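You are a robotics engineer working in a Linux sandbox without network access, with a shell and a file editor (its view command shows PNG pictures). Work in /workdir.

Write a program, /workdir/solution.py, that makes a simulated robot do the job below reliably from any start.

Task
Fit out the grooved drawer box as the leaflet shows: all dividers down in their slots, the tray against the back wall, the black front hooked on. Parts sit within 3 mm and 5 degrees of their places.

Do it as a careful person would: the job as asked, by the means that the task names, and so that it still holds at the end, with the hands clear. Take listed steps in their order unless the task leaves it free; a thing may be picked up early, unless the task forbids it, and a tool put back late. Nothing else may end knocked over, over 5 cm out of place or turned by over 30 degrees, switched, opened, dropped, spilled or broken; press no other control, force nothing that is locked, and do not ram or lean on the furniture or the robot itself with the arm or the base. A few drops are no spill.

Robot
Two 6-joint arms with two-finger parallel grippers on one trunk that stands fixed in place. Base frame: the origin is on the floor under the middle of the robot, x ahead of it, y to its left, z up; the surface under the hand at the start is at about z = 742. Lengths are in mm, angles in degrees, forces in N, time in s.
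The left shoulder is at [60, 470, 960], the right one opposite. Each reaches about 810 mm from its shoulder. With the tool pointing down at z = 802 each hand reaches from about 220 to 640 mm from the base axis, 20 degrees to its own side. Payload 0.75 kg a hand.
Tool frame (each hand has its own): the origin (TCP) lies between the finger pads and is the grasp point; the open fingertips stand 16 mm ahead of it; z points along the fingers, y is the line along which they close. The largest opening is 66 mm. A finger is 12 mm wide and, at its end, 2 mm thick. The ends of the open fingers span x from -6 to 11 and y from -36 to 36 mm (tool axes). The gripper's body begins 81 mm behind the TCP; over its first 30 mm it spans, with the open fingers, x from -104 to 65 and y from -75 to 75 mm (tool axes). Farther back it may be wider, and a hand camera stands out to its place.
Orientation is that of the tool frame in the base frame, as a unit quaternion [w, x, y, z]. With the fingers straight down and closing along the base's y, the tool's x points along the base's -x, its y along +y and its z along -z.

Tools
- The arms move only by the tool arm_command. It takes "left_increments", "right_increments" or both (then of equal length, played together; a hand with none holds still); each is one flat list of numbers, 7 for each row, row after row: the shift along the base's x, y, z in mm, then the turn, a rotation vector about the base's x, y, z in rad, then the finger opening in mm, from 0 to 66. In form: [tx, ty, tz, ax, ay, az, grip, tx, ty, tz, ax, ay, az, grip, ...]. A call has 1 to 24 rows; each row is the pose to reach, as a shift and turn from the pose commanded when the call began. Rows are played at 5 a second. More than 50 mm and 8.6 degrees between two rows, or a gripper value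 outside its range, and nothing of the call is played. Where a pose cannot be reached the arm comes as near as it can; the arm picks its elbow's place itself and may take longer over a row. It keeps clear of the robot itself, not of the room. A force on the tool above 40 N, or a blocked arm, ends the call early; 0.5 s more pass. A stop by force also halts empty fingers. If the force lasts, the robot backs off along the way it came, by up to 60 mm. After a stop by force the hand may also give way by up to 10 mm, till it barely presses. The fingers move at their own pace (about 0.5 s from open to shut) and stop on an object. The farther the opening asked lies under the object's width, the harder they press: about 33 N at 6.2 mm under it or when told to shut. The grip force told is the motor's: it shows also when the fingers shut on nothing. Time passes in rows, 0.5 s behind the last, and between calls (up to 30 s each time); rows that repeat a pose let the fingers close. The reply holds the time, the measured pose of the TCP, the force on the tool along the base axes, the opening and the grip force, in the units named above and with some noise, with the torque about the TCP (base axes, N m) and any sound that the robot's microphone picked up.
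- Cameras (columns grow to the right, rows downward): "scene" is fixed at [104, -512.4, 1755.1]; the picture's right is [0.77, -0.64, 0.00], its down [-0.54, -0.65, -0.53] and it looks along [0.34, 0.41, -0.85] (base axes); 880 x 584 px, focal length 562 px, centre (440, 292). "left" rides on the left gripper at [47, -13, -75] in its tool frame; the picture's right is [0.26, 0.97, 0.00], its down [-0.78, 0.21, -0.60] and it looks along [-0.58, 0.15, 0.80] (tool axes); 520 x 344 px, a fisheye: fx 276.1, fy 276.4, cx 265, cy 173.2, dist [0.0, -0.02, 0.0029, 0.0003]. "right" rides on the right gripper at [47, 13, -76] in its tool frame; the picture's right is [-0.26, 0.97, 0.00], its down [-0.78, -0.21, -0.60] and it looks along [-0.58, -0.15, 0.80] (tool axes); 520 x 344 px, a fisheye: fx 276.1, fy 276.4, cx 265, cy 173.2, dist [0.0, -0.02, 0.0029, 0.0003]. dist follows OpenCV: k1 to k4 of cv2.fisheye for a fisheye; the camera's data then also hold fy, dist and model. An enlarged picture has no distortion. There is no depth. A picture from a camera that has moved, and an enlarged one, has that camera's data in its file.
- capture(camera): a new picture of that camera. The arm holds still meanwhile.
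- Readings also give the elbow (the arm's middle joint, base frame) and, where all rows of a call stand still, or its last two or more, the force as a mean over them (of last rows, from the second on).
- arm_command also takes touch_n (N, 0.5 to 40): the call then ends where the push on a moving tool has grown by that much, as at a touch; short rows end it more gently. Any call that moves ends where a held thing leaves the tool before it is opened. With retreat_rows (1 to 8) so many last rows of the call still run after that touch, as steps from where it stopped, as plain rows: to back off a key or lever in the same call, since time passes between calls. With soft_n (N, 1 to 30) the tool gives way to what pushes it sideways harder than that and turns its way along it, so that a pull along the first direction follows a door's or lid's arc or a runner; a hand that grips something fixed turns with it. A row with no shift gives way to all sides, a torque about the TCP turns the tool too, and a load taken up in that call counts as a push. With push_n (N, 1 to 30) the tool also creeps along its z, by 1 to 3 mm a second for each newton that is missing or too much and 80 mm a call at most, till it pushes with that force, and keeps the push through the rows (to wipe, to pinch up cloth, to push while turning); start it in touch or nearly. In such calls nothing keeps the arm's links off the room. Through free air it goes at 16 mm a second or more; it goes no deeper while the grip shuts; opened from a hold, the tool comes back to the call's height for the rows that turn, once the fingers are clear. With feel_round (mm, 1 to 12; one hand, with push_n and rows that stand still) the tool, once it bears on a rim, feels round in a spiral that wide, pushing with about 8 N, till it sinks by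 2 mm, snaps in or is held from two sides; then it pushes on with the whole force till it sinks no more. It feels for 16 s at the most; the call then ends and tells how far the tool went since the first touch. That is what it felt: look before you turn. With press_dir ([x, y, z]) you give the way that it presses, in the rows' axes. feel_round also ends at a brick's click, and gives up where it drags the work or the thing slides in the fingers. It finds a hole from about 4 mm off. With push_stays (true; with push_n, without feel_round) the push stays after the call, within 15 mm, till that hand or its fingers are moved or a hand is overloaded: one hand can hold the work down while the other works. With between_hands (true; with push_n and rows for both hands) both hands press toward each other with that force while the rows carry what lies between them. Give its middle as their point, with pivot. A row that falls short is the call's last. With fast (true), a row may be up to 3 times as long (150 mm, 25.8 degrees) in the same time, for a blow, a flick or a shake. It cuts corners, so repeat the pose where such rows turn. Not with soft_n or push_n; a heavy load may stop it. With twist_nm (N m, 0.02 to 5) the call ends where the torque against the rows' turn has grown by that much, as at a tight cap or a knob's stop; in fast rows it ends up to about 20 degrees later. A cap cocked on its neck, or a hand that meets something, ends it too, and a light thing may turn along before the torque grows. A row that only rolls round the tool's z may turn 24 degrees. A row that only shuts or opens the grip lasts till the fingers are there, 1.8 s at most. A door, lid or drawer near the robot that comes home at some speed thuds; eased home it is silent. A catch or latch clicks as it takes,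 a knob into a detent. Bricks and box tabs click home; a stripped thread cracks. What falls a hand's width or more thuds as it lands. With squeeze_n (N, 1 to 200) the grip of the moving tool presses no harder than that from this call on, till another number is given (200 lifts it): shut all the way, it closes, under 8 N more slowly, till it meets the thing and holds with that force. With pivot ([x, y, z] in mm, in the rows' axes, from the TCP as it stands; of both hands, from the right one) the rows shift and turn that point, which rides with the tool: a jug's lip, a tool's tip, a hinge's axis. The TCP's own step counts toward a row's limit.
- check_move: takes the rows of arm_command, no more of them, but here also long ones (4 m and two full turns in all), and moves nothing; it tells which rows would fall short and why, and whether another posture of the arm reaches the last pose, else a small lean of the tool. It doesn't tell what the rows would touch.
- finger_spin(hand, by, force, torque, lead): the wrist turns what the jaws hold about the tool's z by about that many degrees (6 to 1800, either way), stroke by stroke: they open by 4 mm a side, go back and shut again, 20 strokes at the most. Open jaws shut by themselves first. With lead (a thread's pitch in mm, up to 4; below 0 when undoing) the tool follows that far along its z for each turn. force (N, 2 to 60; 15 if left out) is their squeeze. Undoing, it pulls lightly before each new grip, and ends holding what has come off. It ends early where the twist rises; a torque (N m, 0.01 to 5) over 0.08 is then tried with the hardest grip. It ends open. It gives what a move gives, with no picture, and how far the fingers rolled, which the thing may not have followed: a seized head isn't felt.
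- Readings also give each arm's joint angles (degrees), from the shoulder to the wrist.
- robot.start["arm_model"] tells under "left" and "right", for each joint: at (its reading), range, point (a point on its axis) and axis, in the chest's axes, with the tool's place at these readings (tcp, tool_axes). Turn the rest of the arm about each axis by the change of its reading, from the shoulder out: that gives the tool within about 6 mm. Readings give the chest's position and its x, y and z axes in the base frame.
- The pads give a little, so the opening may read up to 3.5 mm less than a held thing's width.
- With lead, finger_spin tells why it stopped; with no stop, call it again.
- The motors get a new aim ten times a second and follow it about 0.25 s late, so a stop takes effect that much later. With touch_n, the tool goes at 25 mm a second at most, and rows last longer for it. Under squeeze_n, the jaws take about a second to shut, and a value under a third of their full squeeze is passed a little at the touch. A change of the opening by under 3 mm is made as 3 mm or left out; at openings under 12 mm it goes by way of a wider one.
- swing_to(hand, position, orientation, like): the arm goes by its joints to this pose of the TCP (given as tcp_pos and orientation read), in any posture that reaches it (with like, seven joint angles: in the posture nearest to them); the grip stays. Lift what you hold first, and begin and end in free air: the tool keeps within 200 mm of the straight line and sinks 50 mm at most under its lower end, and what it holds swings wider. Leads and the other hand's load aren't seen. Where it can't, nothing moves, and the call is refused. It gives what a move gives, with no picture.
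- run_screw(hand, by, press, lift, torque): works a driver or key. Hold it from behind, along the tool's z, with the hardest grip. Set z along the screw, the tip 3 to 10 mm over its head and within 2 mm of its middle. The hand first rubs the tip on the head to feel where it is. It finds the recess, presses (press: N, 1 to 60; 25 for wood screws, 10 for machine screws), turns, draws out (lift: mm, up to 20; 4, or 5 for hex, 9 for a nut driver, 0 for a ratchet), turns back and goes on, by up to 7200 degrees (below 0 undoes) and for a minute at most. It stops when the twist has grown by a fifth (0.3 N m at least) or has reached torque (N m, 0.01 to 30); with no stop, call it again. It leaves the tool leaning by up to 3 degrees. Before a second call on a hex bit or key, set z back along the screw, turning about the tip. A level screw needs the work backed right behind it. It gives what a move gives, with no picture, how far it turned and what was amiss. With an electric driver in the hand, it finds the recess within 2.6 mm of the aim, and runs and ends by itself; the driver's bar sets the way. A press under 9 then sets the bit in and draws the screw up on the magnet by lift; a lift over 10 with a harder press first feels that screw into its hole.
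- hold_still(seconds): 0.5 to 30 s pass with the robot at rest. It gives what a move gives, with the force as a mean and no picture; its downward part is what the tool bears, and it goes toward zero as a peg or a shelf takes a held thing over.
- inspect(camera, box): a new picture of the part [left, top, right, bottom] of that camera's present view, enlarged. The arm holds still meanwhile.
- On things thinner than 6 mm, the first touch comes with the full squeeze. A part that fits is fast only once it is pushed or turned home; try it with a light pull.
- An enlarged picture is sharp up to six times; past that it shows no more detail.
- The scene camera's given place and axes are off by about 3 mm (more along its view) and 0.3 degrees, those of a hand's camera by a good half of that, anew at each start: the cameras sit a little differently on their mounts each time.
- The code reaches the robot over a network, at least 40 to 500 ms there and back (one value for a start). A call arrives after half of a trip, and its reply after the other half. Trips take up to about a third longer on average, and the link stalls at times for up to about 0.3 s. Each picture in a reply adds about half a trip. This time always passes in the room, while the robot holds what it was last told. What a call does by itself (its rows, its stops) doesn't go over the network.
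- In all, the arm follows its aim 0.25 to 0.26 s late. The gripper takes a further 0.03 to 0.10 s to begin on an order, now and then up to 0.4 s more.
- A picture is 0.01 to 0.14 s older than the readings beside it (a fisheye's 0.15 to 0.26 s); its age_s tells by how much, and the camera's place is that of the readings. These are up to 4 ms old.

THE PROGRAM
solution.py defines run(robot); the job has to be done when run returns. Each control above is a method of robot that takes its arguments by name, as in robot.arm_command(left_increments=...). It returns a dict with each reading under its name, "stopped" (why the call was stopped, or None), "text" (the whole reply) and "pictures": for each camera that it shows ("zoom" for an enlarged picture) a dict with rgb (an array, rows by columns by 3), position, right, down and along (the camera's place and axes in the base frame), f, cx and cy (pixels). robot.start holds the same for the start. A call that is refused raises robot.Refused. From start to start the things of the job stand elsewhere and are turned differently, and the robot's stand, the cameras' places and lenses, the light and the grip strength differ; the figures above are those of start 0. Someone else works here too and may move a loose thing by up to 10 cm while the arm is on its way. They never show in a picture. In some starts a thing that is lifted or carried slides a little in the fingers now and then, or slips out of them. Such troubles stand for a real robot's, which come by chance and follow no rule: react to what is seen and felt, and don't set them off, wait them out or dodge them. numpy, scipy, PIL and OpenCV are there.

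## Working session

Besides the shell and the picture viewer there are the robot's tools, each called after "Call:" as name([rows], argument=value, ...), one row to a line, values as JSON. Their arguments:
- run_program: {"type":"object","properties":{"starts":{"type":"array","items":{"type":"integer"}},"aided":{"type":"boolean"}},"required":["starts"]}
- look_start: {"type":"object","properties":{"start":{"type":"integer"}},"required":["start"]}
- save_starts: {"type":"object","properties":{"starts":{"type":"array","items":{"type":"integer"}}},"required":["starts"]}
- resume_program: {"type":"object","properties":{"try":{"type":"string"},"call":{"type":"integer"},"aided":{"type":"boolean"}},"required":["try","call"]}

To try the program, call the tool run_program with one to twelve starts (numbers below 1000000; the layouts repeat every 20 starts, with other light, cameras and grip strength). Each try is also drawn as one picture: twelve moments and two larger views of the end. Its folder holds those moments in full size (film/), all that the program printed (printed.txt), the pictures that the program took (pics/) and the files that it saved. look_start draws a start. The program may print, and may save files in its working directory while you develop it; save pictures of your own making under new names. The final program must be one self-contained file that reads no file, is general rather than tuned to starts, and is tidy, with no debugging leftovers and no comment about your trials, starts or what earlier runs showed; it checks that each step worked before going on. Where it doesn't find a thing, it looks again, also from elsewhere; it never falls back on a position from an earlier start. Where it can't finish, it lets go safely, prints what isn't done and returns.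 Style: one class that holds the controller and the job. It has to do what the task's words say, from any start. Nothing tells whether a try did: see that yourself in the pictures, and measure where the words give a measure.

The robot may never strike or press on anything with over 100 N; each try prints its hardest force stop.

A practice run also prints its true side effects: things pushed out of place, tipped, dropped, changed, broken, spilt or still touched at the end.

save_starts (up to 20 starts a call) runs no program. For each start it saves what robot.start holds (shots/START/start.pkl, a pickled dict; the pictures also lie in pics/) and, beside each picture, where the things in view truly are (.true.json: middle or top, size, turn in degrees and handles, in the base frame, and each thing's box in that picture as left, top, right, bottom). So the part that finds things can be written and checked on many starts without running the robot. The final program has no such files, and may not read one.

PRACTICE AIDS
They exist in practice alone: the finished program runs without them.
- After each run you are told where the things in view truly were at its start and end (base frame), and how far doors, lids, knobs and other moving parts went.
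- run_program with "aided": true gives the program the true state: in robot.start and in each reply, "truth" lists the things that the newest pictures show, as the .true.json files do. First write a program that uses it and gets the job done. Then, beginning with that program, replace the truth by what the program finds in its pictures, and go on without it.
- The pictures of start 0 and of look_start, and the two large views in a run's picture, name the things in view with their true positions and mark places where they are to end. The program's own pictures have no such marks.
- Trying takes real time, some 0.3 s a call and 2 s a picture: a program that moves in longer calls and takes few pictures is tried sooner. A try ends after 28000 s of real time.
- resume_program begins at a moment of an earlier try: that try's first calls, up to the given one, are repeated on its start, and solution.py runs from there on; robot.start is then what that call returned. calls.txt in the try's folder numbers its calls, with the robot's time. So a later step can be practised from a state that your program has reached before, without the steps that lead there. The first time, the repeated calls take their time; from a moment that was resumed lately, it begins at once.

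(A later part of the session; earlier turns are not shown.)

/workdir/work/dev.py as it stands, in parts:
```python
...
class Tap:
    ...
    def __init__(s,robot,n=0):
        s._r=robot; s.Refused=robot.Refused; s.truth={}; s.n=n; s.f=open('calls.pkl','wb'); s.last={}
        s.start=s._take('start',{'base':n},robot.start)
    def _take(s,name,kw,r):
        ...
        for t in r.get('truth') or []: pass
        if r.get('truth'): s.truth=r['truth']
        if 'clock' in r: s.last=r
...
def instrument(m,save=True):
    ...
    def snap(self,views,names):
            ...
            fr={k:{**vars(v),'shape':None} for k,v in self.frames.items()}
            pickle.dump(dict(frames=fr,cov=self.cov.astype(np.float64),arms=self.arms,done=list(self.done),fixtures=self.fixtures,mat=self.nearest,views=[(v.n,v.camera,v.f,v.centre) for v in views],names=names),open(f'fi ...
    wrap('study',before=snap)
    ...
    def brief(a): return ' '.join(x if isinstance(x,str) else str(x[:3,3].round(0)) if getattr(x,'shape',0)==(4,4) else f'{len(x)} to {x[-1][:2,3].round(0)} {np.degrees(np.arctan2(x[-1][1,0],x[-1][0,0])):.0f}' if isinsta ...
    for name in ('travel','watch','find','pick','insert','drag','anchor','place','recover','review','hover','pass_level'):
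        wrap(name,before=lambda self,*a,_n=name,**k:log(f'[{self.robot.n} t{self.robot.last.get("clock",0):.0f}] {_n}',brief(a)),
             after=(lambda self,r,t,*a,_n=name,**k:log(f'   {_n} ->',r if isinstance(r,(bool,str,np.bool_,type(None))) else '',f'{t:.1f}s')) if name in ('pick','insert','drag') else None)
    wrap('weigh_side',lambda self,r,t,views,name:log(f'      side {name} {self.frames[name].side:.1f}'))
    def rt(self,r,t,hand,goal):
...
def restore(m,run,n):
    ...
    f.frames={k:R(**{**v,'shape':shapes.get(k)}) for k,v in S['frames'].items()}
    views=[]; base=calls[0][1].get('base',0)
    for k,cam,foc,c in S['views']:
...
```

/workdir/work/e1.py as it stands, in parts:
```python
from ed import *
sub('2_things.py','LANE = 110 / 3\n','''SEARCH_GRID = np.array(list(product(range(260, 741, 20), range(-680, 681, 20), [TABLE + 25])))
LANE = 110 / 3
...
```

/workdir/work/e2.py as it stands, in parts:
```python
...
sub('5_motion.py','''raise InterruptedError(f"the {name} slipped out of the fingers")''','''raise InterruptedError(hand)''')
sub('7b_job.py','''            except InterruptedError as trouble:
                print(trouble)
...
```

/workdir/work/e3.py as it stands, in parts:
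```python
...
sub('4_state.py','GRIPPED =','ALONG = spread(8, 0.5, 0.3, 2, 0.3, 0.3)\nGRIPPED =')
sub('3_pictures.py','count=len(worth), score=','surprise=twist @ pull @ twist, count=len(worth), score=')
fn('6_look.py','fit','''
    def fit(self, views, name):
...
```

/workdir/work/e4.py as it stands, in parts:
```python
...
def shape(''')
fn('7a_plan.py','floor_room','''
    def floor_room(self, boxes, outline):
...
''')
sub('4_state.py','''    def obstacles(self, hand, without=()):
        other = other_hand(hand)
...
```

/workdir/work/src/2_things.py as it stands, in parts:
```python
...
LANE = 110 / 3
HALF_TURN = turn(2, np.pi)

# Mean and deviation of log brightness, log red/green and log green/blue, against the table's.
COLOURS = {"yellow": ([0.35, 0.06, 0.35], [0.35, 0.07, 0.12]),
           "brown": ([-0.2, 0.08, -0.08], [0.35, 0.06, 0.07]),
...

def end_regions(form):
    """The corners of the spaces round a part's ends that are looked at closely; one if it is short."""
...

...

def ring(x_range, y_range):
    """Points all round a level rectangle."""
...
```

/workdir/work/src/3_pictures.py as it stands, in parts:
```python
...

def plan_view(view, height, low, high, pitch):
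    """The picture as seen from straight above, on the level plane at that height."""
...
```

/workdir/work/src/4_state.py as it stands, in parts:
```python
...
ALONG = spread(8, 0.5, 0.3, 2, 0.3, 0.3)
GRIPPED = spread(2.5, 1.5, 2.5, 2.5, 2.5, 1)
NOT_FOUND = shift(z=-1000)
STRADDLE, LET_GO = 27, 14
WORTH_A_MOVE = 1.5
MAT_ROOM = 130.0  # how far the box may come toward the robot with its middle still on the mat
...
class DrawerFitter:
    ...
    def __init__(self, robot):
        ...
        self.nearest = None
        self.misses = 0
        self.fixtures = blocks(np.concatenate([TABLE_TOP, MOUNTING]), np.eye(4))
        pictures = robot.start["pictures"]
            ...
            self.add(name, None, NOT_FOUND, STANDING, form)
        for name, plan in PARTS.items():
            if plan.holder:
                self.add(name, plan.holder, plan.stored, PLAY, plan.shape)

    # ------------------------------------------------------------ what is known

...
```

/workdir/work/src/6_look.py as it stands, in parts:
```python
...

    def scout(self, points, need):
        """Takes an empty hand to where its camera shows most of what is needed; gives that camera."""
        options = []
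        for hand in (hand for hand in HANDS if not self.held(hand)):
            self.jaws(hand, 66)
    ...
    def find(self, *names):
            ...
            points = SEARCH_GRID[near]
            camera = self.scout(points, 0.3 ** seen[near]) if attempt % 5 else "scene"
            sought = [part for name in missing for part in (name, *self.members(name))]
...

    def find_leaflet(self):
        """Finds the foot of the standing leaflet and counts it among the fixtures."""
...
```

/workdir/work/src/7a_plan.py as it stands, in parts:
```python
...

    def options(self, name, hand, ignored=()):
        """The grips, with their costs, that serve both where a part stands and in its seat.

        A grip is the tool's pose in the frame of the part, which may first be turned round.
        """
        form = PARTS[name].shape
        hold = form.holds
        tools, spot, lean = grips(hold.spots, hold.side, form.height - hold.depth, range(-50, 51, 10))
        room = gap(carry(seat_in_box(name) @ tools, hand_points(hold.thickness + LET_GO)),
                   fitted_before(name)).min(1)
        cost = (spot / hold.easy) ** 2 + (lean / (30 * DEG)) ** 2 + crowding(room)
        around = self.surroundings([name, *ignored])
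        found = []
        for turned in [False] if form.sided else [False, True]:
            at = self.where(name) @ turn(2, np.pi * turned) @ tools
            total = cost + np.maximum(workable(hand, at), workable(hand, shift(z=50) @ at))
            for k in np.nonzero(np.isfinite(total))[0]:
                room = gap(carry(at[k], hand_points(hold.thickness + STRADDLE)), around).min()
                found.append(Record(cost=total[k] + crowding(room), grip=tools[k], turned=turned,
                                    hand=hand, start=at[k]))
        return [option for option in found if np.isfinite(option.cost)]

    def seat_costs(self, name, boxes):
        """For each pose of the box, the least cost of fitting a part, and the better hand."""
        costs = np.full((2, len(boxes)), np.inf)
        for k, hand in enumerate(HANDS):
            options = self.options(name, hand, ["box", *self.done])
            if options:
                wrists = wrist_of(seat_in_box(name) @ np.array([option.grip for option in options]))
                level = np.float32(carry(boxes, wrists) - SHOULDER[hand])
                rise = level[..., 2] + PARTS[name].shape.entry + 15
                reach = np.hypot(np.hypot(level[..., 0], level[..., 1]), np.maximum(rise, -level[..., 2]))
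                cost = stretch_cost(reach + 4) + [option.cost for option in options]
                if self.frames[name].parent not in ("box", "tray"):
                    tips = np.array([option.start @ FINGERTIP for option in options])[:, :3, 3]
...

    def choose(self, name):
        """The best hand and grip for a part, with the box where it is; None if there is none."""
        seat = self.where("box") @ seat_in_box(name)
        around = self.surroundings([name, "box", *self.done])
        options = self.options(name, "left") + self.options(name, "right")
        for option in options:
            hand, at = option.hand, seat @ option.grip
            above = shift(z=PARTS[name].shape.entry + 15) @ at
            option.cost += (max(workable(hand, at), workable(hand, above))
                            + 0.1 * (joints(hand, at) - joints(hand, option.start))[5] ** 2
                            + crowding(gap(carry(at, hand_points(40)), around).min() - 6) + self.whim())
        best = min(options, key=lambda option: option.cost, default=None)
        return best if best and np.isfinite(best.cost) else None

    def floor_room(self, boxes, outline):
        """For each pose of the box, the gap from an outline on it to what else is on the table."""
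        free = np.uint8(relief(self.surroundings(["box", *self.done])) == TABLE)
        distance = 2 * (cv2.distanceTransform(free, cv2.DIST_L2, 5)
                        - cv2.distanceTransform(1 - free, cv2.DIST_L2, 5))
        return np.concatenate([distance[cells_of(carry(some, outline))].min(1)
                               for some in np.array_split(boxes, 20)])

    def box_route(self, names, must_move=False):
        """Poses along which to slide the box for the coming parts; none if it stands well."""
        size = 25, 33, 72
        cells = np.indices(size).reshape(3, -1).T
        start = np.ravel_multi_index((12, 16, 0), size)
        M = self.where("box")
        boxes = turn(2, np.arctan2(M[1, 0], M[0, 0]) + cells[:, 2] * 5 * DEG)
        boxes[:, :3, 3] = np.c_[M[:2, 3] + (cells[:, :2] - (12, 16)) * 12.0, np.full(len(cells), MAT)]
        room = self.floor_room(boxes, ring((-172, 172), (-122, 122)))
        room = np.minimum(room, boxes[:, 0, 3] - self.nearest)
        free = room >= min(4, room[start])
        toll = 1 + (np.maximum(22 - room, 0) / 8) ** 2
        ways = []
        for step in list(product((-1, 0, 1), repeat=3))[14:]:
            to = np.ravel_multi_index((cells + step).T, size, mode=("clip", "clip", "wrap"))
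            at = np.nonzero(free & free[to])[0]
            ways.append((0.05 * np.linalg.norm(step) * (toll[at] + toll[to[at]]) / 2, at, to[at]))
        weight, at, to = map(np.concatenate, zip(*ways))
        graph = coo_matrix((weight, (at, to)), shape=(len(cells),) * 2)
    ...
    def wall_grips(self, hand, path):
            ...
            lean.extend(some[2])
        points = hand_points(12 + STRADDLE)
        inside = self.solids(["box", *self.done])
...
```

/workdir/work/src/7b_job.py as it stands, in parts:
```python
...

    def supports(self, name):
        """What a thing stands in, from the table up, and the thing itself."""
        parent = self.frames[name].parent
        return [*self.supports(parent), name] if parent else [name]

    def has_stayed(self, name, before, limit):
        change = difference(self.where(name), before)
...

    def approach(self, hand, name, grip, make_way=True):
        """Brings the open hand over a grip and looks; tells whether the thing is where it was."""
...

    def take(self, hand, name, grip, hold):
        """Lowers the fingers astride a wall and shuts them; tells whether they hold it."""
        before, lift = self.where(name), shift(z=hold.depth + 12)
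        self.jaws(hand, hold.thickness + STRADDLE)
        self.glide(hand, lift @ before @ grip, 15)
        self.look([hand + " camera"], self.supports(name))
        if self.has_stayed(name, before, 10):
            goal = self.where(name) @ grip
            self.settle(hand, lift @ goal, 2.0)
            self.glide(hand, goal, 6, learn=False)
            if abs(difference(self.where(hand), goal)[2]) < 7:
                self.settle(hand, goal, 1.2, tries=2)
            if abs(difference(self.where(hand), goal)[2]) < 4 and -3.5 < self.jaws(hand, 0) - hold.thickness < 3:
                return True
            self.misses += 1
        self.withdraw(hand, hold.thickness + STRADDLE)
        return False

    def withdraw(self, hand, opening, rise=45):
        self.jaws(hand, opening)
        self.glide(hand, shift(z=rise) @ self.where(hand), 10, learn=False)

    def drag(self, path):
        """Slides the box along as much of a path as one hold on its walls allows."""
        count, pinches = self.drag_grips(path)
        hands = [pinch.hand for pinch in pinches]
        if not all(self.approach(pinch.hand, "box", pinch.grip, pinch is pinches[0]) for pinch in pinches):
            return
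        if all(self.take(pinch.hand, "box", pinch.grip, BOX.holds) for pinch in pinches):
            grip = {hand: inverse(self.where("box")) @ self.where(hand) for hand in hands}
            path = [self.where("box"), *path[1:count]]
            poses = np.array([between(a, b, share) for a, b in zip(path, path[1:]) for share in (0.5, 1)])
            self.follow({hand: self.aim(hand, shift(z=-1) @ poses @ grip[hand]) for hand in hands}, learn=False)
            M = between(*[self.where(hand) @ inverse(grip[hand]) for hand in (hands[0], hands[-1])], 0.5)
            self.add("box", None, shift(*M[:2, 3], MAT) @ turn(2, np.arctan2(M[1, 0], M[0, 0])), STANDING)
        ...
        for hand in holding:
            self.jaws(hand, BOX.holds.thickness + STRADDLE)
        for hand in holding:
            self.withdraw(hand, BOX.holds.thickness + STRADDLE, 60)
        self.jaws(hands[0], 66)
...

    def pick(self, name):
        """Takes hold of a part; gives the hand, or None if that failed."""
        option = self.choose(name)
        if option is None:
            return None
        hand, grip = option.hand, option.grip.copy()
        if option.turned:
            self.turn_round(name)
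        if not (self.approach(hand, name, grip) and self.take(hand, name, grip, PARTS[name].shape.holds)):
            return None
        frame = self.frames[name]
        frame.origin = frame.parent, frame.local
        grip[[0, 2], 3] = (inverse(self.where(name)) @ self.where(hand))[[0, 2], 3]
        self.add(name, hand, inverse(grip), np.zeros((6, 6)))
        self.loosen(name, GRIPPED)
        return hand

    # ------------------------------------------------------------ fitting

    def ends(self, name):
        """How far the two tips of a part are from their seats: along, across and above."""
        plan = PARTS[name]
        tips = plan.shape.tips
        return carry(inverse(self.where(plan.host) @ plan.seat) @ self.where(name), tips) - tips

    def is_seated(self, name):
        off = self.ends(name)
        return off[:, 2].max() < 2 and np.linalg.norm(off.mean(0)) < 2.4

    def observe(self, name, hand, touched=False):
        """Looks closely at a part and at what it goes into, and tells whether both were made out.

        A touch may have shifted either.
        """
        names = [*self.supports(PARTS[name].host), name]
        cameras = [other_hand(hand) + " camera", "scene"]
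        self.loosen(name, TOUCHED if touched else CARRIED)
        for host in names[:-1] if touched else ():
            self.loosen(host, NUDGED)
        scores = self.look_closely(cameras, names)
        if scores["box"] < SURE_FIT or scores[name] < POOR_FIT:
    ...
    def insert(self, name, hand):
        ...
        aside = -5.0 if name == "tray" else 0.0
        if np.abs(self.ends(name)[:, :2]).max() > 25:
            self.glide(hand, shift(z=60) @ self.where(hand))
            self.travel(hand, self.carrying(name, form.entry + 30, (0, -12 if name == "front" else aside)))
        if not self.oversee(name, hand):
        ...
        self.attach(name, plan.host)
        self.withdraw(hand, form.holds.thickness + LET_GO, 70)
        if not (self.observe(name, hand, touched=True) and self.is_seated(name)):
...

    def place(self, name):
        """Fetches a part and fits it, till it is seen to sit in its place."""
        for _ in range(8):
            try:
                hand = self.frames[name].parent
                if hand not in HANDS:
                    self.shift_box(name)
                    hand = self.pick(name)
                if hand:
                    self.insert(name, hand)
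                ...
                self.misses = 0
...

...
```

```bash
cd /workdir/work; cat > e5.py <<'E'
from ed import *
fn('2_things.py','holds','''
def holds(spots, depth, easy, thickness=6.0, side=0.0, way=UP):
    """Where the fingertips may take a part: along it, below its top and off its middle plane.

    easy is the distance from the middle at which its weight begins to twist it in the fingers,
    and way is the side from which they come.
    """
    return Record(spots=spots, depth=depth, easy=easy, thickness=thickness, side=side, way=way,
                  opening=min(thickness + STRADDLE, 66))
''')
sub('2_things.py','HALF_TURN = turn(2, np.pi)\n','HALF_TURN = turn(2, np.pi)\nUP = np.array([0, 0, 1.0])\nSTRADDLE, LET_GO = 27, 14\n')
sub('4_state.py','STRADDLE, LET_GO = 27, 14\n','')
sub('4_state.py','GRIPPED =','FALLEN = spread(8, 2, 2, 8, 2, 2)\nGRIPPED =')
sub('4_state.py','        self.misses = 0\n','        self.misses, self.fallen = 0, False\n')
sub('2_things.py','def end_regions(','''def pinches(form, slants=(0,)):
    """Every way to pinch a part: by its faces from any edge, or by its edges from either face.

    Each is a hold with its tool poses and their costs; slants roll the hand out of true.
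    """
    hold, middle, end = form.holds, form.height / 2, form.solids[:, 0].max()
    kinds = [(turn(2, a), hold.spots, middle, hold.depth, hold.thickness) for a in (0, np.pi)[:1 + bool(hold.side)]]
    if not hold.side:
        kinds += [(turn(0, np.pi), hold.spots, middle, hold.depth, hold.thickness)]
        kinds += [(turn(1, a * DEG), [0], end, 25, hold.thickness) for a in (90, -90)]
    if not hold.side and form.height < 50:
        kinds += [(turn(0, a * DEG), hold.spots, 3, depth, form.height) for a in (90, -90) for depth in (5, 12)]
    found = []
    for (facing, spots, top, depth, thickness), slant in product(kinds, slants):
        if not slant or thickness == hold.thickness:
            tools, spot, lean = grips(spots, 0, -depth / 2, range(-40, 41, 20))
            place = shift(z=middle) @ facing @ shift(0, hold.side, top - depth / 2)
            slanted = place @ turn(0, slant * DEG)
            pinch = holds(spots, depth, hold.easy, thickness, way=slanted[:3, 2])
            pinch.grips, pinch.true = slanted @ tools, place @ tools
            reach = np.abs((pinch.true @ FINGERTIP)[:, 0, 3])
            pinch.costs = (reach / hold.easy) ** 2 + (lean / (35 * DEG)) ** 2 + (slant / 25) ** 2 + 4 / depth
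            found.append(pinch)
    return found


def end_regions('''.replace('tools, spot, lean','tools, _, lean'))
sub('2_things.py','def ring(','''def seat_room(name, tools):
    """For grips on a part, the room that the fingers have in its seat; none unless they come from above."""
    points = hand_points(PARTS[name].shape.holds.thickness + LET_GO)
    room = gap(carry(seat_in_box(name) @ tools, points), fitted_before(name)).min(1)
    return np.where((tools[:, 2, 2] < -0.45) & (np.abs(tools[:, 1, 1]) > 0.95), room, -99)


def ring(''')
fn('7a_plan.py','options','''
    def options(self, name, hand, ignored=()):
        """The grips, with their costs, that serve both where a part is and in its seat.

        A grip is the tool's pose in the frame of the part, which may first be turned round.
        """
        form, holder = PARTS[name].shape, self.frames[name].parent
        hold, around, found = form.holds, self.surroundings([name, *ignored]), []
        tools, spot, lean = grips(hold.spots, hold.side, form.height - hold.depth, range(-50, 51, 10))
        usual = (spot / hold.easy) ** 2 + (lean / (30 * DEG)) ** 2 + crowding(seat_room(name, tools))
        for turned in [False] if form.sided else [False, True]:
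            M = self.where(name) @ turn(2, np.pi * turned)
            if holder == hand:
                tools = (inverse(M) @ self.where(hand))[None]
                costs = crowding(seat_room(name, tools) + 3) + 2 * turned
            elif holder not in HANDS:
                at = M @ tools
                costs = usual + np.maximum(workable(hand, at), workable(hand, shift(z=50) @ at))
                some = np.isfinite(costs)
                costs[some] += crowding(gap(carry(at[some], hand_points(hold.opening)), around).min(1))
            else:
                break
            found += [Record(cost=cost, grip=tool, turned=turned, hand=hand, start=M @ tool)
                      for cost, tool in zip(costs, tools) if np.isfinite(cost)]
        return found

    def fitting_cost(self, name, hand, tools):
        """The cost of these grips on a part for putting it into the box where that stands."""
        at = self.where("box") @ seat_in_box(name) @ tools
        room = gap(carry(at, hand_points(40)), self.surroundings([name, "box", *self.done])).min(1)
        above = shift(z=PARTS[name].shape.entry + 15) @ at
        return np.maximum(workable(hand, at), workable(hand, above)) + crowding(room - 6)
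''')
fn('7a_plan.py','choose','''
    def choose(self, name):
        """The best hand and grip for a part, with the box where it is; None if there is none."""
        seat, found = self.where("box") @ seat_in_box(name), []
        for hand in HANDS:
            options = self.options(name, hand)
            costs = self.fitting_cost(name, hand, np.array([option.grip for option in options]).reshape(-1, 4, 4))
            for option, cost in zip(options, costs):
                roll = (joints(hand, seat @ option.grip) - joints(hand, option.start))[5]
                option.cost += cost + 0.1 * roll ** 2 + self.whim()
            found += options
        best = min(found, key=lambda option: option.cost, default=None)
        return best if best and np.isfinite(best.cost) else None

    def onward_cost(self, name, hand, tools):
        """The cost of fitting a part with these grips, or else of the further handover that they need."""
        form = PARTS[name].shape
        turns = [tools] if form.sided else [tools, HALF_TURN @ tools]
        direct = np.min([crowding(seat_room(name, some)) + self.fitting_cost(name, hand, some) for some in turns], 0)
        off_top = np.linalg.norm((tools @ FINGERTIP)[:, :3, 3] - form.height * UP, axis=1)
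        return np.minimum(direct, 8 - np.minimum(off_top, 50) / 25)

    def any_grip(self, name):
        """The best hand and pinch of whatever kind for a part as it lies."""
        M, form, around, found = self.where(name), PARTS[name].shape, self.surroundings([name]), []
        middle = form.holds.thickness / 2
        for pinch, hand in product(pinches(form, (0, -25, 25)), HANDS):
            at, way = M @ pinch.grips, M[:3, :3] @ pinch.way
            costs = (pinch.costs + 3 * (1 - way[2])
                     + np.maximum(workable(hand, at), workable(hand, shift(*45 * way) @ at)))
            some = np.nonzero(np.isfinite(costs))[0] if way[2] > 0.2 else []
            if len(some):
                room = np.min([gap(carry(shift(*back * way) @ at[some], hand_points(opening)), around).min(1)
                               for back, opening in ((3, pinch.thickness + 6), (3, pinch.opening),
                                                     (20, pinch.opening), (40, pinch.opening))], 0)
                costs = costs[some] + crowding(room + 1) + 0.5 * self.onward_cost(name, hand, pinch.true[some])
                found += [Record(cost=cost + self.whim(), hand=hand, hold=pinch, grip=pinch.grips[k],
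                                 true=pinch.true[k]) for k, cost in zip(some, costs) if np.isfinite(cost)]
        if not found:
            raise RuntimeError(f"no hand can get at the {name} where it lies")
        return min(found, key=lambda option: option.cost)

    def meeting(self, name, giver):
        """A pose in the air for a held part, and the pinch with which the other hand takes it there."""
        taker, form = other_hand(giver), PARTS[name].shape
        held = inverse(self.frames[name].local)
        taken = np.concatenate([blocks(solids, held) for solids in (GRIPPER, LENS, finger_solids(66))])
        poses = np.array([shift(x, y, 990) @ turn(2, yaw * DEG) @ turn(0, roll * DEG) @ turn(1, pitch * DEG)
                          @ shift(z=-form.height / 2) for x, y, yaw, roll, pitch in product(
                              (330, 400), (-60, 60), range(0, 360, 30), range(0, 360, 45), (-40, 0, 40))])
        giving = workable(giver, poses @ held) + 2 * (1 + (poses @ held)[:, 2, 2]) ** 2
        poses, giving, options, found = poses[np.isfinite(giving)], giving[np.isfinite(giving)], [], []
        for pinch in pinches(form):
            room = gap(carry(pinch.grips, hand_points(pinch.opening)), taken).min(1)
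            costs = pinch.costs + crowding(room / 2) + self.onward_cost(name, taker, pinch.grips)
            options += [(cost + self.whim(), pinch, grip) for cost, grip in zip(costs, pinch.grips)]
        for cost, pinch, grip in sorted(options, key=lambda option: option[0])[:40]:
            at = poses @ grip
            costs = (cost + giving + 2 * (1 + at[:, 2, 2]) ** 2
                     + np.maximum(workable(taker, at), workable(taker, poses @ shift(*95 * pinch.way) @ grip)))
            found += [(costs[k], poses[k], pinch, grip) for k in np.argsort(costs)[:8] if np.isfinite(costs[k])]
        for _, M, pinch, grip in sorted(found, key=lambda option: option[0]):
            if (self.clearance(giver, (M @ held)[None], self.surroundings([name]))[0] > 25
                    and self.clearance(taker, (M @ grip)[None], np.concatenate([
                        self.surroundings([name]), self.arm_solids(giver, M @ held)]), pinch.opening)[0] > 5):
                return M, pinch, grip
        raise RuntimeError(f"the {name} cannot be passed to the other hand")
'''.replace("        middle = form.holds.thickness / 2\n",""))
sub('7a_plan.py','''                if self.frames[name].parent not in ("box", "tray"):''','''                if self.frames[name].parent not in ("box", "tray", *HANDS):''')
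sub('7a_plan.py','points = hand_points(12 + STRADDLE)','points = hand_points(BOX.holds.opening)')

fn('7b_job.py','supports','''
    def supports(self, name):
        """What a thing stands in, from the table up, and the thing itself."""
        parent = self.frames[name].parent
        return [name] if parent in (None, *HANDS) else [*self.supports(parent), name]
''')
fn('7b_job.py','approach','''
    def approach(self, hand, name, grip, hold, make_way=True):
        """Brings the open hand before a grip and looks; tells whether the thing is where it was."""
        before, names = self.where(name), self.supports(name)
        self.jaws(hand, 66)
        back = shift(*95 * (before[:3, :3] @ hold.way - UP)) @ before @ grip
        if not self.travel(hand, raised(hand, back, 95, 594), make_way):
            return False
        if self.look(["scene", hand + " camera"], names)[names[0]] < POOR_FIT:
            if self.frames[names[0]].parent is None:
                self.find(names[0])
            return False
        return self.has_stayed(name, before, 15)
''')
fn('7b_job.py','take','''
    def take(self, hand, name, grip, hold):
        """Brings the fingers astride a wall and shuts them; tells whether they hold it."""
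        before = self.where(name)
        way = before[:3, :3] @ hold.way
        lift = shift(*(hold.depth + 12) * way)
        self.jaws(hand, hold.opening)
        self.glide(hand, lift @ before @ grip, 15)
        self.look([hand + " camera"], self.supports(name))
        if self.has_stayed(name, before, 10):
            goal = self.where(name) @ grip
            self.settle(hand, lift @ goal, 2.0)
            self.glide(hand, goal, 6, learn=False)
            if abs(difference(self.where(hand), goal)[:3] @ way) < 7:
                self.settle(hand, goal, 1.2, tries=2)
            if (abs(difference(self.where(hand), goal)[:3] @ way) < 4
                    and -3.5 < self.jaws(hand, 0) - hold.thickness < 3):
                return True
            self.misses += 1
        self.withdraw(hand, hold.opening, 45 * way)
        return False

    def grasp(self, hand, name, grip, hold, true=None):
        """Takes hold of a part, which goes with the hand from then on and comes to lie true in it."""
        if not (self.approach(hand, name, grip, hold) and self.take(hand, name, grip, hold)):
            return False
        frame, true = self.frames[name], grip if true is None else true
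        if frame.parent not in HANDS and not self.fallen:
            frame.origin = frame.parent, frame.local
        off = (inverse(self.where(name) @ grip) @ self.where(hand))[:3, 3] * [1, 0, 1]
        self.add(name, hand, inverse(true @ shift(*off)), np.zeros((6, 6)))
        self.loosen(name, GRIPPED * (4 if self.fallen else 1))
        return True
''')
fn('7b_job.py','withdraw','''
    def withdraw(self, hand, opening, way):
        self.jaws(hand, opening)
        self.glide(hand, shift(*way) @ self.where(hand), 10, learn=False)
''')
sub('7b_job.py','self.approach(pinch.hand, "box", pinch.grip, pinch is pinches[0]) for pinch in pinches','self.approach(pinch.hand, "box", pinch.grip, BOX.holds, pinch is pinches[0])\n                   for pinch in pinches')
sub('7b_job.py','self.jaws(hand, BOX.holds.thickness + STRADDLE)','self.jaws(hand, BOX.holds.opening)')
sub('7b_job.py','self.withdraw(hand, BOX.holds.thickness + STRADDLE, 60)','self.withdraw(hand, BOX.holds.opening, 60 * UP)')
sub('7b_job.py','form.holds.thickness + LET_GO, 70)','form.holds.thickness + LET_GO, 70 * UP)')
fn('7b_job.py','pick','''
    def pick(self, name):
        """Takes hold of a part and lifts it; gives the hand, or None if that failed."""
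        option = self.choose(name)
        if option:
            if option.turned:
                self.turn_round(name)
            taken = self.grasp(option.hand, name, option.grip, PARTS[name].shape.holds)
        elif self.fallen:
            option = self.any_grip(name)
            taken = self.grasp(option.hand, name, option.grip, option.hold, option.true)
        if not option or not taken:
            return None
        if self.fallen or np.abs(self.ends(name)[:, :2]).max() > 25:
            self.glide(option.hand, shift(z=60) @ self.where(option.hand))
        return option.hand

    def hand_over(self, name, giver):
        """Passes a held part to the other hand; gives the hand that holds it afterwards."""
        taker = other_hand(giver)
        self.travel(giver, self.meeting(name, giver)[0] @ inverse(self.frames[name].local))
        self.oversee(name, giver)
        M, pinch, grip = self.meeting(name, giver)
        self.travel(giver, M @ inverse(self.frames[name].local))
        opening = min(self.arms[giver].opening + STRADDLE, 66)
        if not self.grasp(taker, name, grip, pinch):
            return giver
        self.withdraw(giver, opening, -70 * self.where(giver)[:3, 2])
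        return taker

    def regrip(self, name, hand):
        """Passes a held part from hand to hand, or slides the box, till the part can be put in."""
        for _ in range(6):
            option = self.choose(name)
            if option:
                if option.turned:
                    self.turn_round(name)
                return hand
            if self.options(name, hand) and not self.fallen:
                self.park(hand)
                self.shift_box(name)
            else:
                hand = self.hand_over(name, hand)
        raise RuntimeError(f"the {name} cannot be held so that it goes in")
''')
sub('7b_job.py','''        if np.abs(self.ends(name)[:, :2]).max() > 25:
            self.glide(hand, shift(z=60) @ self.where(hand))
            self.travel(''','''        if np.abs(self.ends(name)[:, :2]).max() > 25 or self.ends(name)[:, 2].max() > form.entry + 40:
            self.travel(''')
fn('7b_job.py','place','''
    def place(self, name):
        """Fetches a part and fits it, till it is seen to sit in its place."""
        self.misses, self.fallen = 0, False
        for attempt in range(12):
            try:
                hand = self.frames[name].parent
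                if hand not in HANDS:
                    if self.misses and attempt % 2 == 0:
                        self.seek(name)
                    if not self.fallen:
                        self.shift_box(name)
                    hand = self.pick(name)
                if hand:
                    self.insert(name, self.regrip(name, hand))
            except InterruptedError as slip:
                print(f"The {name} slipped out of the fingers.")
                self.withdraw(*slip.args, PARTS[name].shape.holds.thickness + LET_GO, 70 * UP)
                self.seek(name)
            if self.frames[name].parent == PARTS[name].host and self.is_seated(name):
                self.done.append(name)
                return
        raise RuntimeError(f"the {name} did not go in")
''')
fn('7b_job.py','recover','')
sub('4_state.py','''        for name, plan in PARTS.items():
            if plan.holder:
                self.add(name, plan.holder, plan.stored, PLAY, plan.shape)
''','''        for name, plan in PARTS.items():
            if plan.holder:
                self.add(name, plan.holder, plan.stored, PLAY, plan.shape)
            self.frames[name].origin = plan.holder, self.frames[name].local
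''')
sub('6_look.py','def scout(self, points, need):','def scout(self, hands, points, need):')
sub('6_look.py','for hand in (hand for hand in HANDS if not self.held(hand)):','for hand in (hand for hand in hands if not self.held(hand)):')
sub('6_look.py','self.scout(points, 0.3','self.scout(HANDS, points, 0.3')
sub('6_look.py','''    def find_leaflet(''','''    def resting_poses(self, name, last, scatter, count=4000):
        """Random poses in which a part that fell from a pose could have come to rest."""
        form, rng = PARTS[name].shape, self.rng
        floor = cv2.dilate(relief(self.solids(self.things([name]))), np.ones((3, 3)))
        middle = shift(z=form.height / 2)
        points = carry(inverse(middle), form.edges[::1 + len(form.edges) // 150, :3])
        spots = (last @ middle)[:2, 3] + rng.normal(0, scatter, (count, 2)) * rng.random((count, 1))
        heading = turn(2, np.arctan2(last[1, 0], last[0, 0])
                       + rng.normal(0, scatter / 130, count) * rng.random(count))
        heading[:, :2, 3] = spots
        roll = turn(0, np.where(rng.random(count) < 0.6, rng.integers(-1, 2, count) * np.pi / 2,
                                rng.uniform(-2, 2, count)))
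        pitch, height = np.zeros(count), np.full(count, np.inf)
        for step in 0, 15, 15, 10, 7, 5, 3, 2, 1:
            trial = pitch + rng.normal(0, step * DEG, count)
            at = carry(heading @ turn(1, trial) @ roll, points)
            z = (floor[cells_of(at)] - at[..., 2]).max(1)
            pitch, height = np.where(z < height, trial, pitch), np.minimum(z, height)
        heading[:, 2, 3] = height
        return heading @ turn(1, pitch) @ roll @ inverse(middle)

    def seek(self, name):
        """Finds a part that may have fallen: where it was taken from, in its seat, or lying about."""
        plan, frame, last = PARTS[name], self.frames[name], self.where(name)
        form = plan.shape
        upside_down = shift(z=form.height) @ turn(0, np.pi)
        for attempt in range(4):
            self.add(name, None, NOT_FOUND, STANDING)
            poses = self.resting_poses(name, last, 35 + 25 * attempt)
            area = carry(poses[:60], corners(form.solids[:1])).reshape(-1, 3)
            cameras = {"scene", *(self.scout([hand], area, np.ones(len(area))) for hand in HANDS)}
            views = list(filter(None, [self.photograph(camera, area) for camera in sorted(cameras)]))
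            for thing in "box", *(holder for holder in HOLDERS if self.members(holder)):
                self.study(views, [thing])
            others = self.solids(self.things([name]))
            guesses = [(*frame.origin, ALONG if frame.origin[0] else STANDING, 0.05),
                       (plan.host, plan.seat, TOUCHED + PLAY, 0.05)]
            for some in np.array_split(poses, 5):
                local = inverse(self.where("box")) @ likeliest(views, form, some, self.rng)
                guesses += [("box", local, FALLEN, 0), ("box", local @ upside_down, FALLEN, 0)]
            fits = []
            for parent, local, doubt, bonus in guesses:
                self.add(name, parent, local, doubt)
                found, M = self.match(views, name), self.where(name)
                if found and found.score + bonus > SURE_FIT:
                    edges = carry(motion(found.twist, M[:3, 3]) @ M, form.edges[:, :3])
                    if bonus or np.mean(gap(edges, others) < 1) < 0.4:
                        fits.append(((found.score + bonus - 0.4) * found.count ** 0.3,
                                     found, parent, local, doubt, bonus))
            if fits:
                _, found, parent, local, doubt, bonus = max(fits, key=lambda fit: fit[0])
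                self.add(name, parent, local, doubt)
                frame.side, self.fallen = 0.0, not bonus
                self.accept(name, found)
                return
        raise RuntimeError(f"the {name} fell and was not found again")

    def find_leaflet(''')
sub('3_pictures.py','def plan_view(','''def likeliest(views, form, poses, rng):
    """Breeds from many poses of a shape the one whose edges lie best on those of the pictures."""
    edges, middle = form.edges[::1 + len(form.edges) // 100], shift(z=form.height / 2)
    length = form.solids[:, 0].max()
    for k, tolerance in enumerate(np.geomspace(5, 1, 10)):
        if k:
            steps = (rng.normal(size=(400, 6)) * rng.random((400, 1)) * tolerance
                     * [3, 1, 1, 3 / form.height, 1 / length, 1 / length])
            poses = np.concatenate([poses, poses[rng.integers(len(poses), size=400)] @ middle
                                    @ np.array([motion(step) for step in steps]) @ inverse(middle)])
        scores = np.zeros(len(poses))
        for view in views:
            u = pixels(view, carry(poses, edges[:, :3]))
            along = pixels(view, carry(poses, edges[:, :3] + edges[:, 3:6])) - u
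            way = np.rint(np.arctan2(along[..., 0], -along[..., 1]) / (np.pi / 12)).astype(int) % 12
            x, y = np.moveaxis(np.clip(np.rint(u), 0, view.size - 1).astype(int), -1, 0)
            scale = view.f / np.linalg.norm(poses[0, :3, 3] - view.pose[:3, 3])
            scores += in_picture(view, u) / (1 + (view.distance[way, y, x] / (tolerance * scale)) ** 2) @ edges[:, 6]
        poses = poses[np.argsort(-scores)[:int(100 * 0.75 ** k)]]
    return poses[0]


def plan_view(''')
E
python3 e5.py; python3 dev.py
python3 - <<'E'
s=open('/workdir/work/dev.py').read()
s=s.replace("'place','recover',","'place','seek','hand_over','scout',").replace("if name in ('pick','insert','drag') else None)","if name in ('pick','insert','drag','hand_over') else None)")
s=s.replace("    wrap('weigh_side'","""    def sk(self,r,t,name):
        M=self.where(name); c=(M@m.shift(z=m.PARTS[name].shape.height/2))[:3,3]
        T=min(self.robot.truth or [dict(centre=[0,0,0])],key=lambda x:np.linalg.norm(x['centre']-c))
        log('   seek ->',self.frames[name].parent,self.fallen,c.round(0),f'tilt {np.degrees(np.arccos(M[2,2])):.0f} truth',T.get('name'),T['centre'],T.get('tilt'),f'{t:.1f}s')
    wrap('seek',sk)
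    wrap('any_grip',lambda self,r,t,name:log(f'   any_grip {r.hand} cost {r.cost:.1f} tip',(r.grip@m.FINGERTIP)[:3,3].round(0),'z',r.grip[:3,2].round(2),'w',r.hold.thickness,f'{t:.1f}s'))
    wrap('meeting',lambda self,r,t,name,g:log('   meeting at',r[0][:3,3].round(0),'tip',(r[2]@m.FINGERTIP)[:3,3].round(0),'z',r[2][:3,2].round(2),'w',r[1].thickness,'tools',(r[0]@m.inverse(self.frames[name].local))[:3,2].round(2),(r[0]@r[2])[:3,2].round(2),f'{t:.1f}s'))
    wrap('weigh_side'""")
s=s.replace("""    views=[]; base=""","""    for k,p in m.PARTS.items():
        if not hasattr(f.frames[k],'origin'): f.frames[k].origin=(p.holder,p.stored if p.holder else m.NOT_FOUND)
    f.fallen=S.get('fallen',False)
    views=[]; base=""").replace("mat=self.nearest,","mat=self.nearest,fallen=self.fallen,")
s=s.replace("if r.get('truth'): s.truth=r['truth']","if r.get('truth'): s.truth=r['truth']+[t for t in s.truth if t['centre'] not in [x['centre'] for x in r['truth']]][:20]").replace("s.truth={}","s.truth=[]")
open('/workdir/work/dev.py','w').write(s)
E
cat > s2.py <<'E'
# offline: seek on the saved views, then the grip plans
from s1 import *
import dev
dev.instrument(m,save=False); dev.LOG=sys.stdout
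for s in map(int,sys.argv[1:]):
    L=dev.LOG; dev.LOG=open('/dev/null','w'); DrawerFitter=m.DrawerFitter
    run=tape.rundir(f'021_start{s}'); calls,F=tape.files(run); n=int(re.search(r'CASE (\d+)',open(run+'/log.txt').read())[1])
    k=min(k for k in range(n-3,n) if k in F and calls[k][0]=='inspect')
    f,views,names=dev.restore(m,f'021_start{s}',k); name,hand,last=pickle.load(open(run+'/drop.pkl','rb'))
    f.robot=Record(n=0,last={},truth=[t for c in calls[n-3:n] for t in c[2].get('truth') or []])
    f.scout=lambda h,*a:h[0]+' camera'; f.rest=lambda:None; V={v.camera:v for v in views}; f.photograph=lambda c,a:V.get(c)
    f.add(name,None,last,m.STANDING); buf=__import__('io').StringIO(); dev.LOG=buf
    try:
        f.seek(name); o=f.choose(name); print('   choose',o and (o.hand,round(o.cost,1)),file=buf)
        if not o:
            o=f.any_grip(name); f.add(name,o.hand,m.inverse(o.true),m.GRIPPED); h=o.hand
            for i in range(3):
                if f.choose(name): print('   serves',h,file=buf); break
                M,p,g=f.meeting(name,h); h=m.other_hand(h); f.add(name,h,m.inverse(g),m.GRIPPED)
    except RuntimeError as e: print('   ERR',e,file=buf)
    print(s,name,[l.split(': ')[1][:9] for l in buf.getvalue().split('\n') if '#' in l and name+':' in l]); print(*[l for l in buf.getvalue().split('\n') if l.startswith('   ') and not l.startswith('    ')],sep='\n'); dev.LOG=L
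E
(python3 s2.py 84 86 87 88 90 >o1 2>&1 & python3 s2.py 93 94 95 96 99 > o2 2>&1; wait); cat o1 o2 | cut -c1-220
```

```text
Traceback (most recent call last):
  File "/workdir/work/s2.py", line 9, in <module>
    f,views,names=dev.restore(m,f'021_start{s}',k); name,hand,last=pickle.load(open(run+'/drop.pkl','rb'))
                  ~~~~~~~~~~~^^^^^^^^^^^^^^^^^^^^^
  File "/workdir/work/dev.py", line 120, in restore
    f=m.DrawerFitter(R(start=first)); f.first=first
  File "/workdir/work/main.py", line 681, in __init__
    for name, form in {"box": BOX, "tray": TRAY, **HOLDERS}.items():
                              ^^^
NameError: name 'BOX' is not defined
Traceback (most recent call last):
  File "/workdir/work/s2.py", line 9, in <module>
    f,views,names=dev.restore(m,f'021_start{s}',k); name,hand,last=pickle.load(open(run+'/drop.pkl','rb'))
                  ~~~~~~~~~~~^^^^^^^^^^^^^^^^^^^^^
  File "/workdir/work/dev.py", line 120, in restore
    f=m.DrawerFitter(R(start=first)); f.first=first
  File "/workdir/work/main.py", line 681, in __init__
    for name, form in {"box": BOX, "tray": TRAY, **HOLDERS}.items():
                              ^^^
NameError: name 'BOX' is not defined
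```

```bash
cd /workdir/work; ls; wc -l src/*; grep -n "^def \|^[A-Z_]* = \|^class \|^# ----" src/2_things.py; echo; grep -n "^def \|^[A-Z_]* = \|^class \|^# ----" src_018/2_things.py
```

```text
X16.pkl
X3.pkl
__pycache__
a1.py
a2.py
a3.py
a4.py
a5.py
a6.py
a7.py
c1.py
c2.py
cal16.pkl
cal3.pkl
cam.py
cases.py
chk.py
crop.py
dev.py
drops.py
e1.py
e2.py
e3.py
e4.py
e5.py
ed.py
exp.py
ff.py
fits
fits.py
g1.py
g2.py
g3.py
g4.py
g5.py
kin.py
m0.png
m1.png
m2.png
m3.png
m4.png
main.py
mont.py
moved.py
o1
o2
plot.py
pv.py
reach.py
s1.py
s2.py
sagfit.py
sol_dev.py
sol_drop.py
sol_survey.py
src
src_018
t1.py
t2.py
t3.py
t4.py
t5.py
tape.py
tr.py
v.png
v16.png
v3.png
vis.py
  171 src/1_geometry.py
  209 src/2_things.py
  254 src/3_pictures.py
  165 src/4_state.py
  173 src/5_motion.py
  376 src/6_look.py
  217 src/7a_plan.py
  288 src/7b_job.py
   35 src/8_end.py
 1888 total
1:# ---------------------------------------------------------------- the things of the job
4:TABLE_TOP = cuboids([0, 1500, -1500, 1500, 700, TABLE])
5:SEARCH_GRID = np.array(list(product(range(260, 741, 20), range(-680, 681, 20), [TABLE + 25])))
6:LANE = 110 / 3
7:HALF_TURN = turn(2, np.pi)
8:UP = np.array([0, 0, 1.0])
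12:COLOURS = {"yellow": ([0.35, 0.06, 0.35], [0.35, 0.07, 0.12]),
18:def slot(middle, width=7.0):
22:def holds(spots, depth, easy, thickness=6.0, side=0.0, way=UP):
32:# ---------------------------------------------------------------- the arms
34:HANDS = "left", "right"
35:SHOULDER = {"left": np.array([60.0, 470, 960]), "right": np.array([60.0, -470, 960])}
37:FINGERTIP = shift(z=16)
38:DOWN = turn(1, np.pi)
39:REACH = 596.0
40:LOWEST = np.array([-165, -95, 5, -120, 12, -168]) * DEG
41:HIGHEST = np.array([165, 68, 170, 120, 123, 168]) * DEG
43:SAG = np.array([0, 1.1, 0.45, 0, 0, 0]) * DEG
44:FRICTION = np.array([0.17, 0.75, 0.35, 0.25, 0.25, 0.25]) * DEG
45:LEAST_STEP = np.array([0.06, 0.08, 0.07, 0.12, 0.1, 0.12]) * DEG
47:MOUNTING = cuboids([[-250, 180, -600, 600, 790, 835], [-20, 160, 370, 570, 835, 990],
49:UPPER_ARM = cuboids([[-25, 25, -45, 45, -20, 70], [-18, 18, -18, 18, 70, 250],
51:LOWER_ARM = cuboids([[-25, 25, -50, 50, -25, 70], [-18, 18, -18, 18, 70, 150],
53:GRIPPER = cuboids([[-34, 34, -36, 36, -210, -133], [-44, 16, -25, 25, -135, -99],
55:LENS = cuboids([20, 62, -26, 26, -94, -68])
58:def links(hand, q):
68:def forward(hand, q):
72:def wrist_of(M):
76:def joints(hand, M):
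92:def stretch_cost(distance):
97:def crowding(room):
102:def finger_size(back):
107:def finger_solids(opening):
116:def hand_points(opening):
125:def other_hand(hand):
129:def raised(hand, tool, lift, reach):
137:def workable(hand, tools):
144:def grips(spots, side, height, tilts):
152:def pinches(form, slants=(0,)):
178:def end_regions(form):
185:def seat_in_box(name):
190:def fitted_before(name):
197:def seat_room(name, tools):
204:def ring(x_range, y_range):

1:# ---------------------------------------------------------------- the things of the job
4:TABLE_TOP = cuboids([0, 1500, -1500, 1500, 700, TABLE])
5:LANE = 110 / 3
6:HALF_TURN = turn(2, np.pi)
9:COLOURS = {"yellow": ([0.35, 0.06, 0.35], [0.35, 0.07, 0.12]),
15:def slot(middle, width=7.0):
19:def holds(spots, depth, easy, thickness=6.0, side=0.0):
27:BOX = shape([[-172, 172, -122, 122, 0, 8], [-172, -160, -122, 122, 0, 85],
35:LONG = shape([[-164, 164, -3, 3, 0, 42]], [[*slot(x), -3, 3, 21, 42] for x in (-96, -32, 32, 96)],
38:CROSS = shape([[-114, 114, -3, 3, 0, 42]], [[*slot(x), -3, 3, 0, 21] for x in (-LANE, LANE)],
41:SHORT = shape([[-73.5, 73.5, -3, 3, 0, 42]], [[*slot(-3.7), -3, 3, 0, 21]],
44:TRAY = shape([[-108.5, 108.5, -55, 55, 0, 4], [-108.5, 108.5, -55, -47, 0, 30],
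49:SMALL = shape([[-50.5, 50.5, -3, 3, 0, 26]], [], "cream", sided=False, entry=26,
51:FRONT = shape([[-135, 135, -8.3, 8.3, 0, 115]]
56:RACK = shape([[-68, -46, -125, 125, 0, 22], [46, 68, -125, 125, 0, 22]], creases=(), sided=False)
57:STAND = shape([[-34, -20, -42, 42, 0, 15], [20, 34, -42, 42, 0, 15]], creases=(), sided=False)
58:REST = shape([[-130, 130, -30, 30, 0, 8], [-130, -108, -30, 30, 0, 28],
61:HOLDERS = {"divider rack": RACK, "front holder": REST, "small holder": STAND}
64:ACROSS = turn(2, np.pi / 2)
65:PARTS = {name: Record(shape=form, holder=holder, stored=stored, host=host, seat=seat)
81:# ---------------------------------------------------------------- the arms
83:HANDS = "left", "right"
84:SHOULDER = {"left": np.array([60.0, 470, 960]), "right": np.array([60.0, -470, 960])}
86:FINGERTIP = shift(z=16)
87:DOWN = turn(1, np.pi)
88:REACH = 596.0
89:LOWEST = np.array([-165, -95, 5, -120, 12, -168]) * DEG
90:HIGHEST = np.array([165, 68, 170, 120, 123, 168]) * DEG
92:SAG = np.array([0, 1.1, 0.45, 0, 0, 0]) * DEG
93:FRICTION = np.array([0.17, 0.75, 0.35, 0.25, 0.25, 0.25]) * DEG
94:LEAST_STEP = np.array([0.06, 0.08, 0.07, 0.12, 0.1, 0.12]) * DEG
96:MOUNTING = cuboids([[-250, 180, -600, 600, 790, 835], [-20, 160, 370, 570, 835, 990],
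98:UPPER_ARM = cuboids([[-25, 25, -45, 45, -20, 70], [-18, 18, -18, 18, 70, 250],
100:LOWER_ARM = cuboids([[-25, 25, -50, 50, -25, 70], [-18, 18, -18, 18, 70, 150],
102:GRIPPER = cuboids([[-34, 34, -36, 36, -210, -133], [-44, 16, -25, 25, -135, -99],
104:LENS = cuboids([20, 62, -26, 26, -94, -68])
107:def links(hand, q):
117:def forward(hand, q):
121:def wrist_of(M):
125:def joints(hand, M):
141:def stretch_cost(distance):
146:def crowding(room):
151:def finger_size(back):
156:def finger_solids(opening):
165:def hand_points(opening):
174:def other_hand(hand):
178:def raised(hand, tool, lift, reach):
186:def workable(hand, tools):
193:def grips(spots, side, height, tilts):
201:def end_regions(form):
208:def seat_in_box(name):
213:def fitted_before(name):
220:def ring(x_range, y_range):
```

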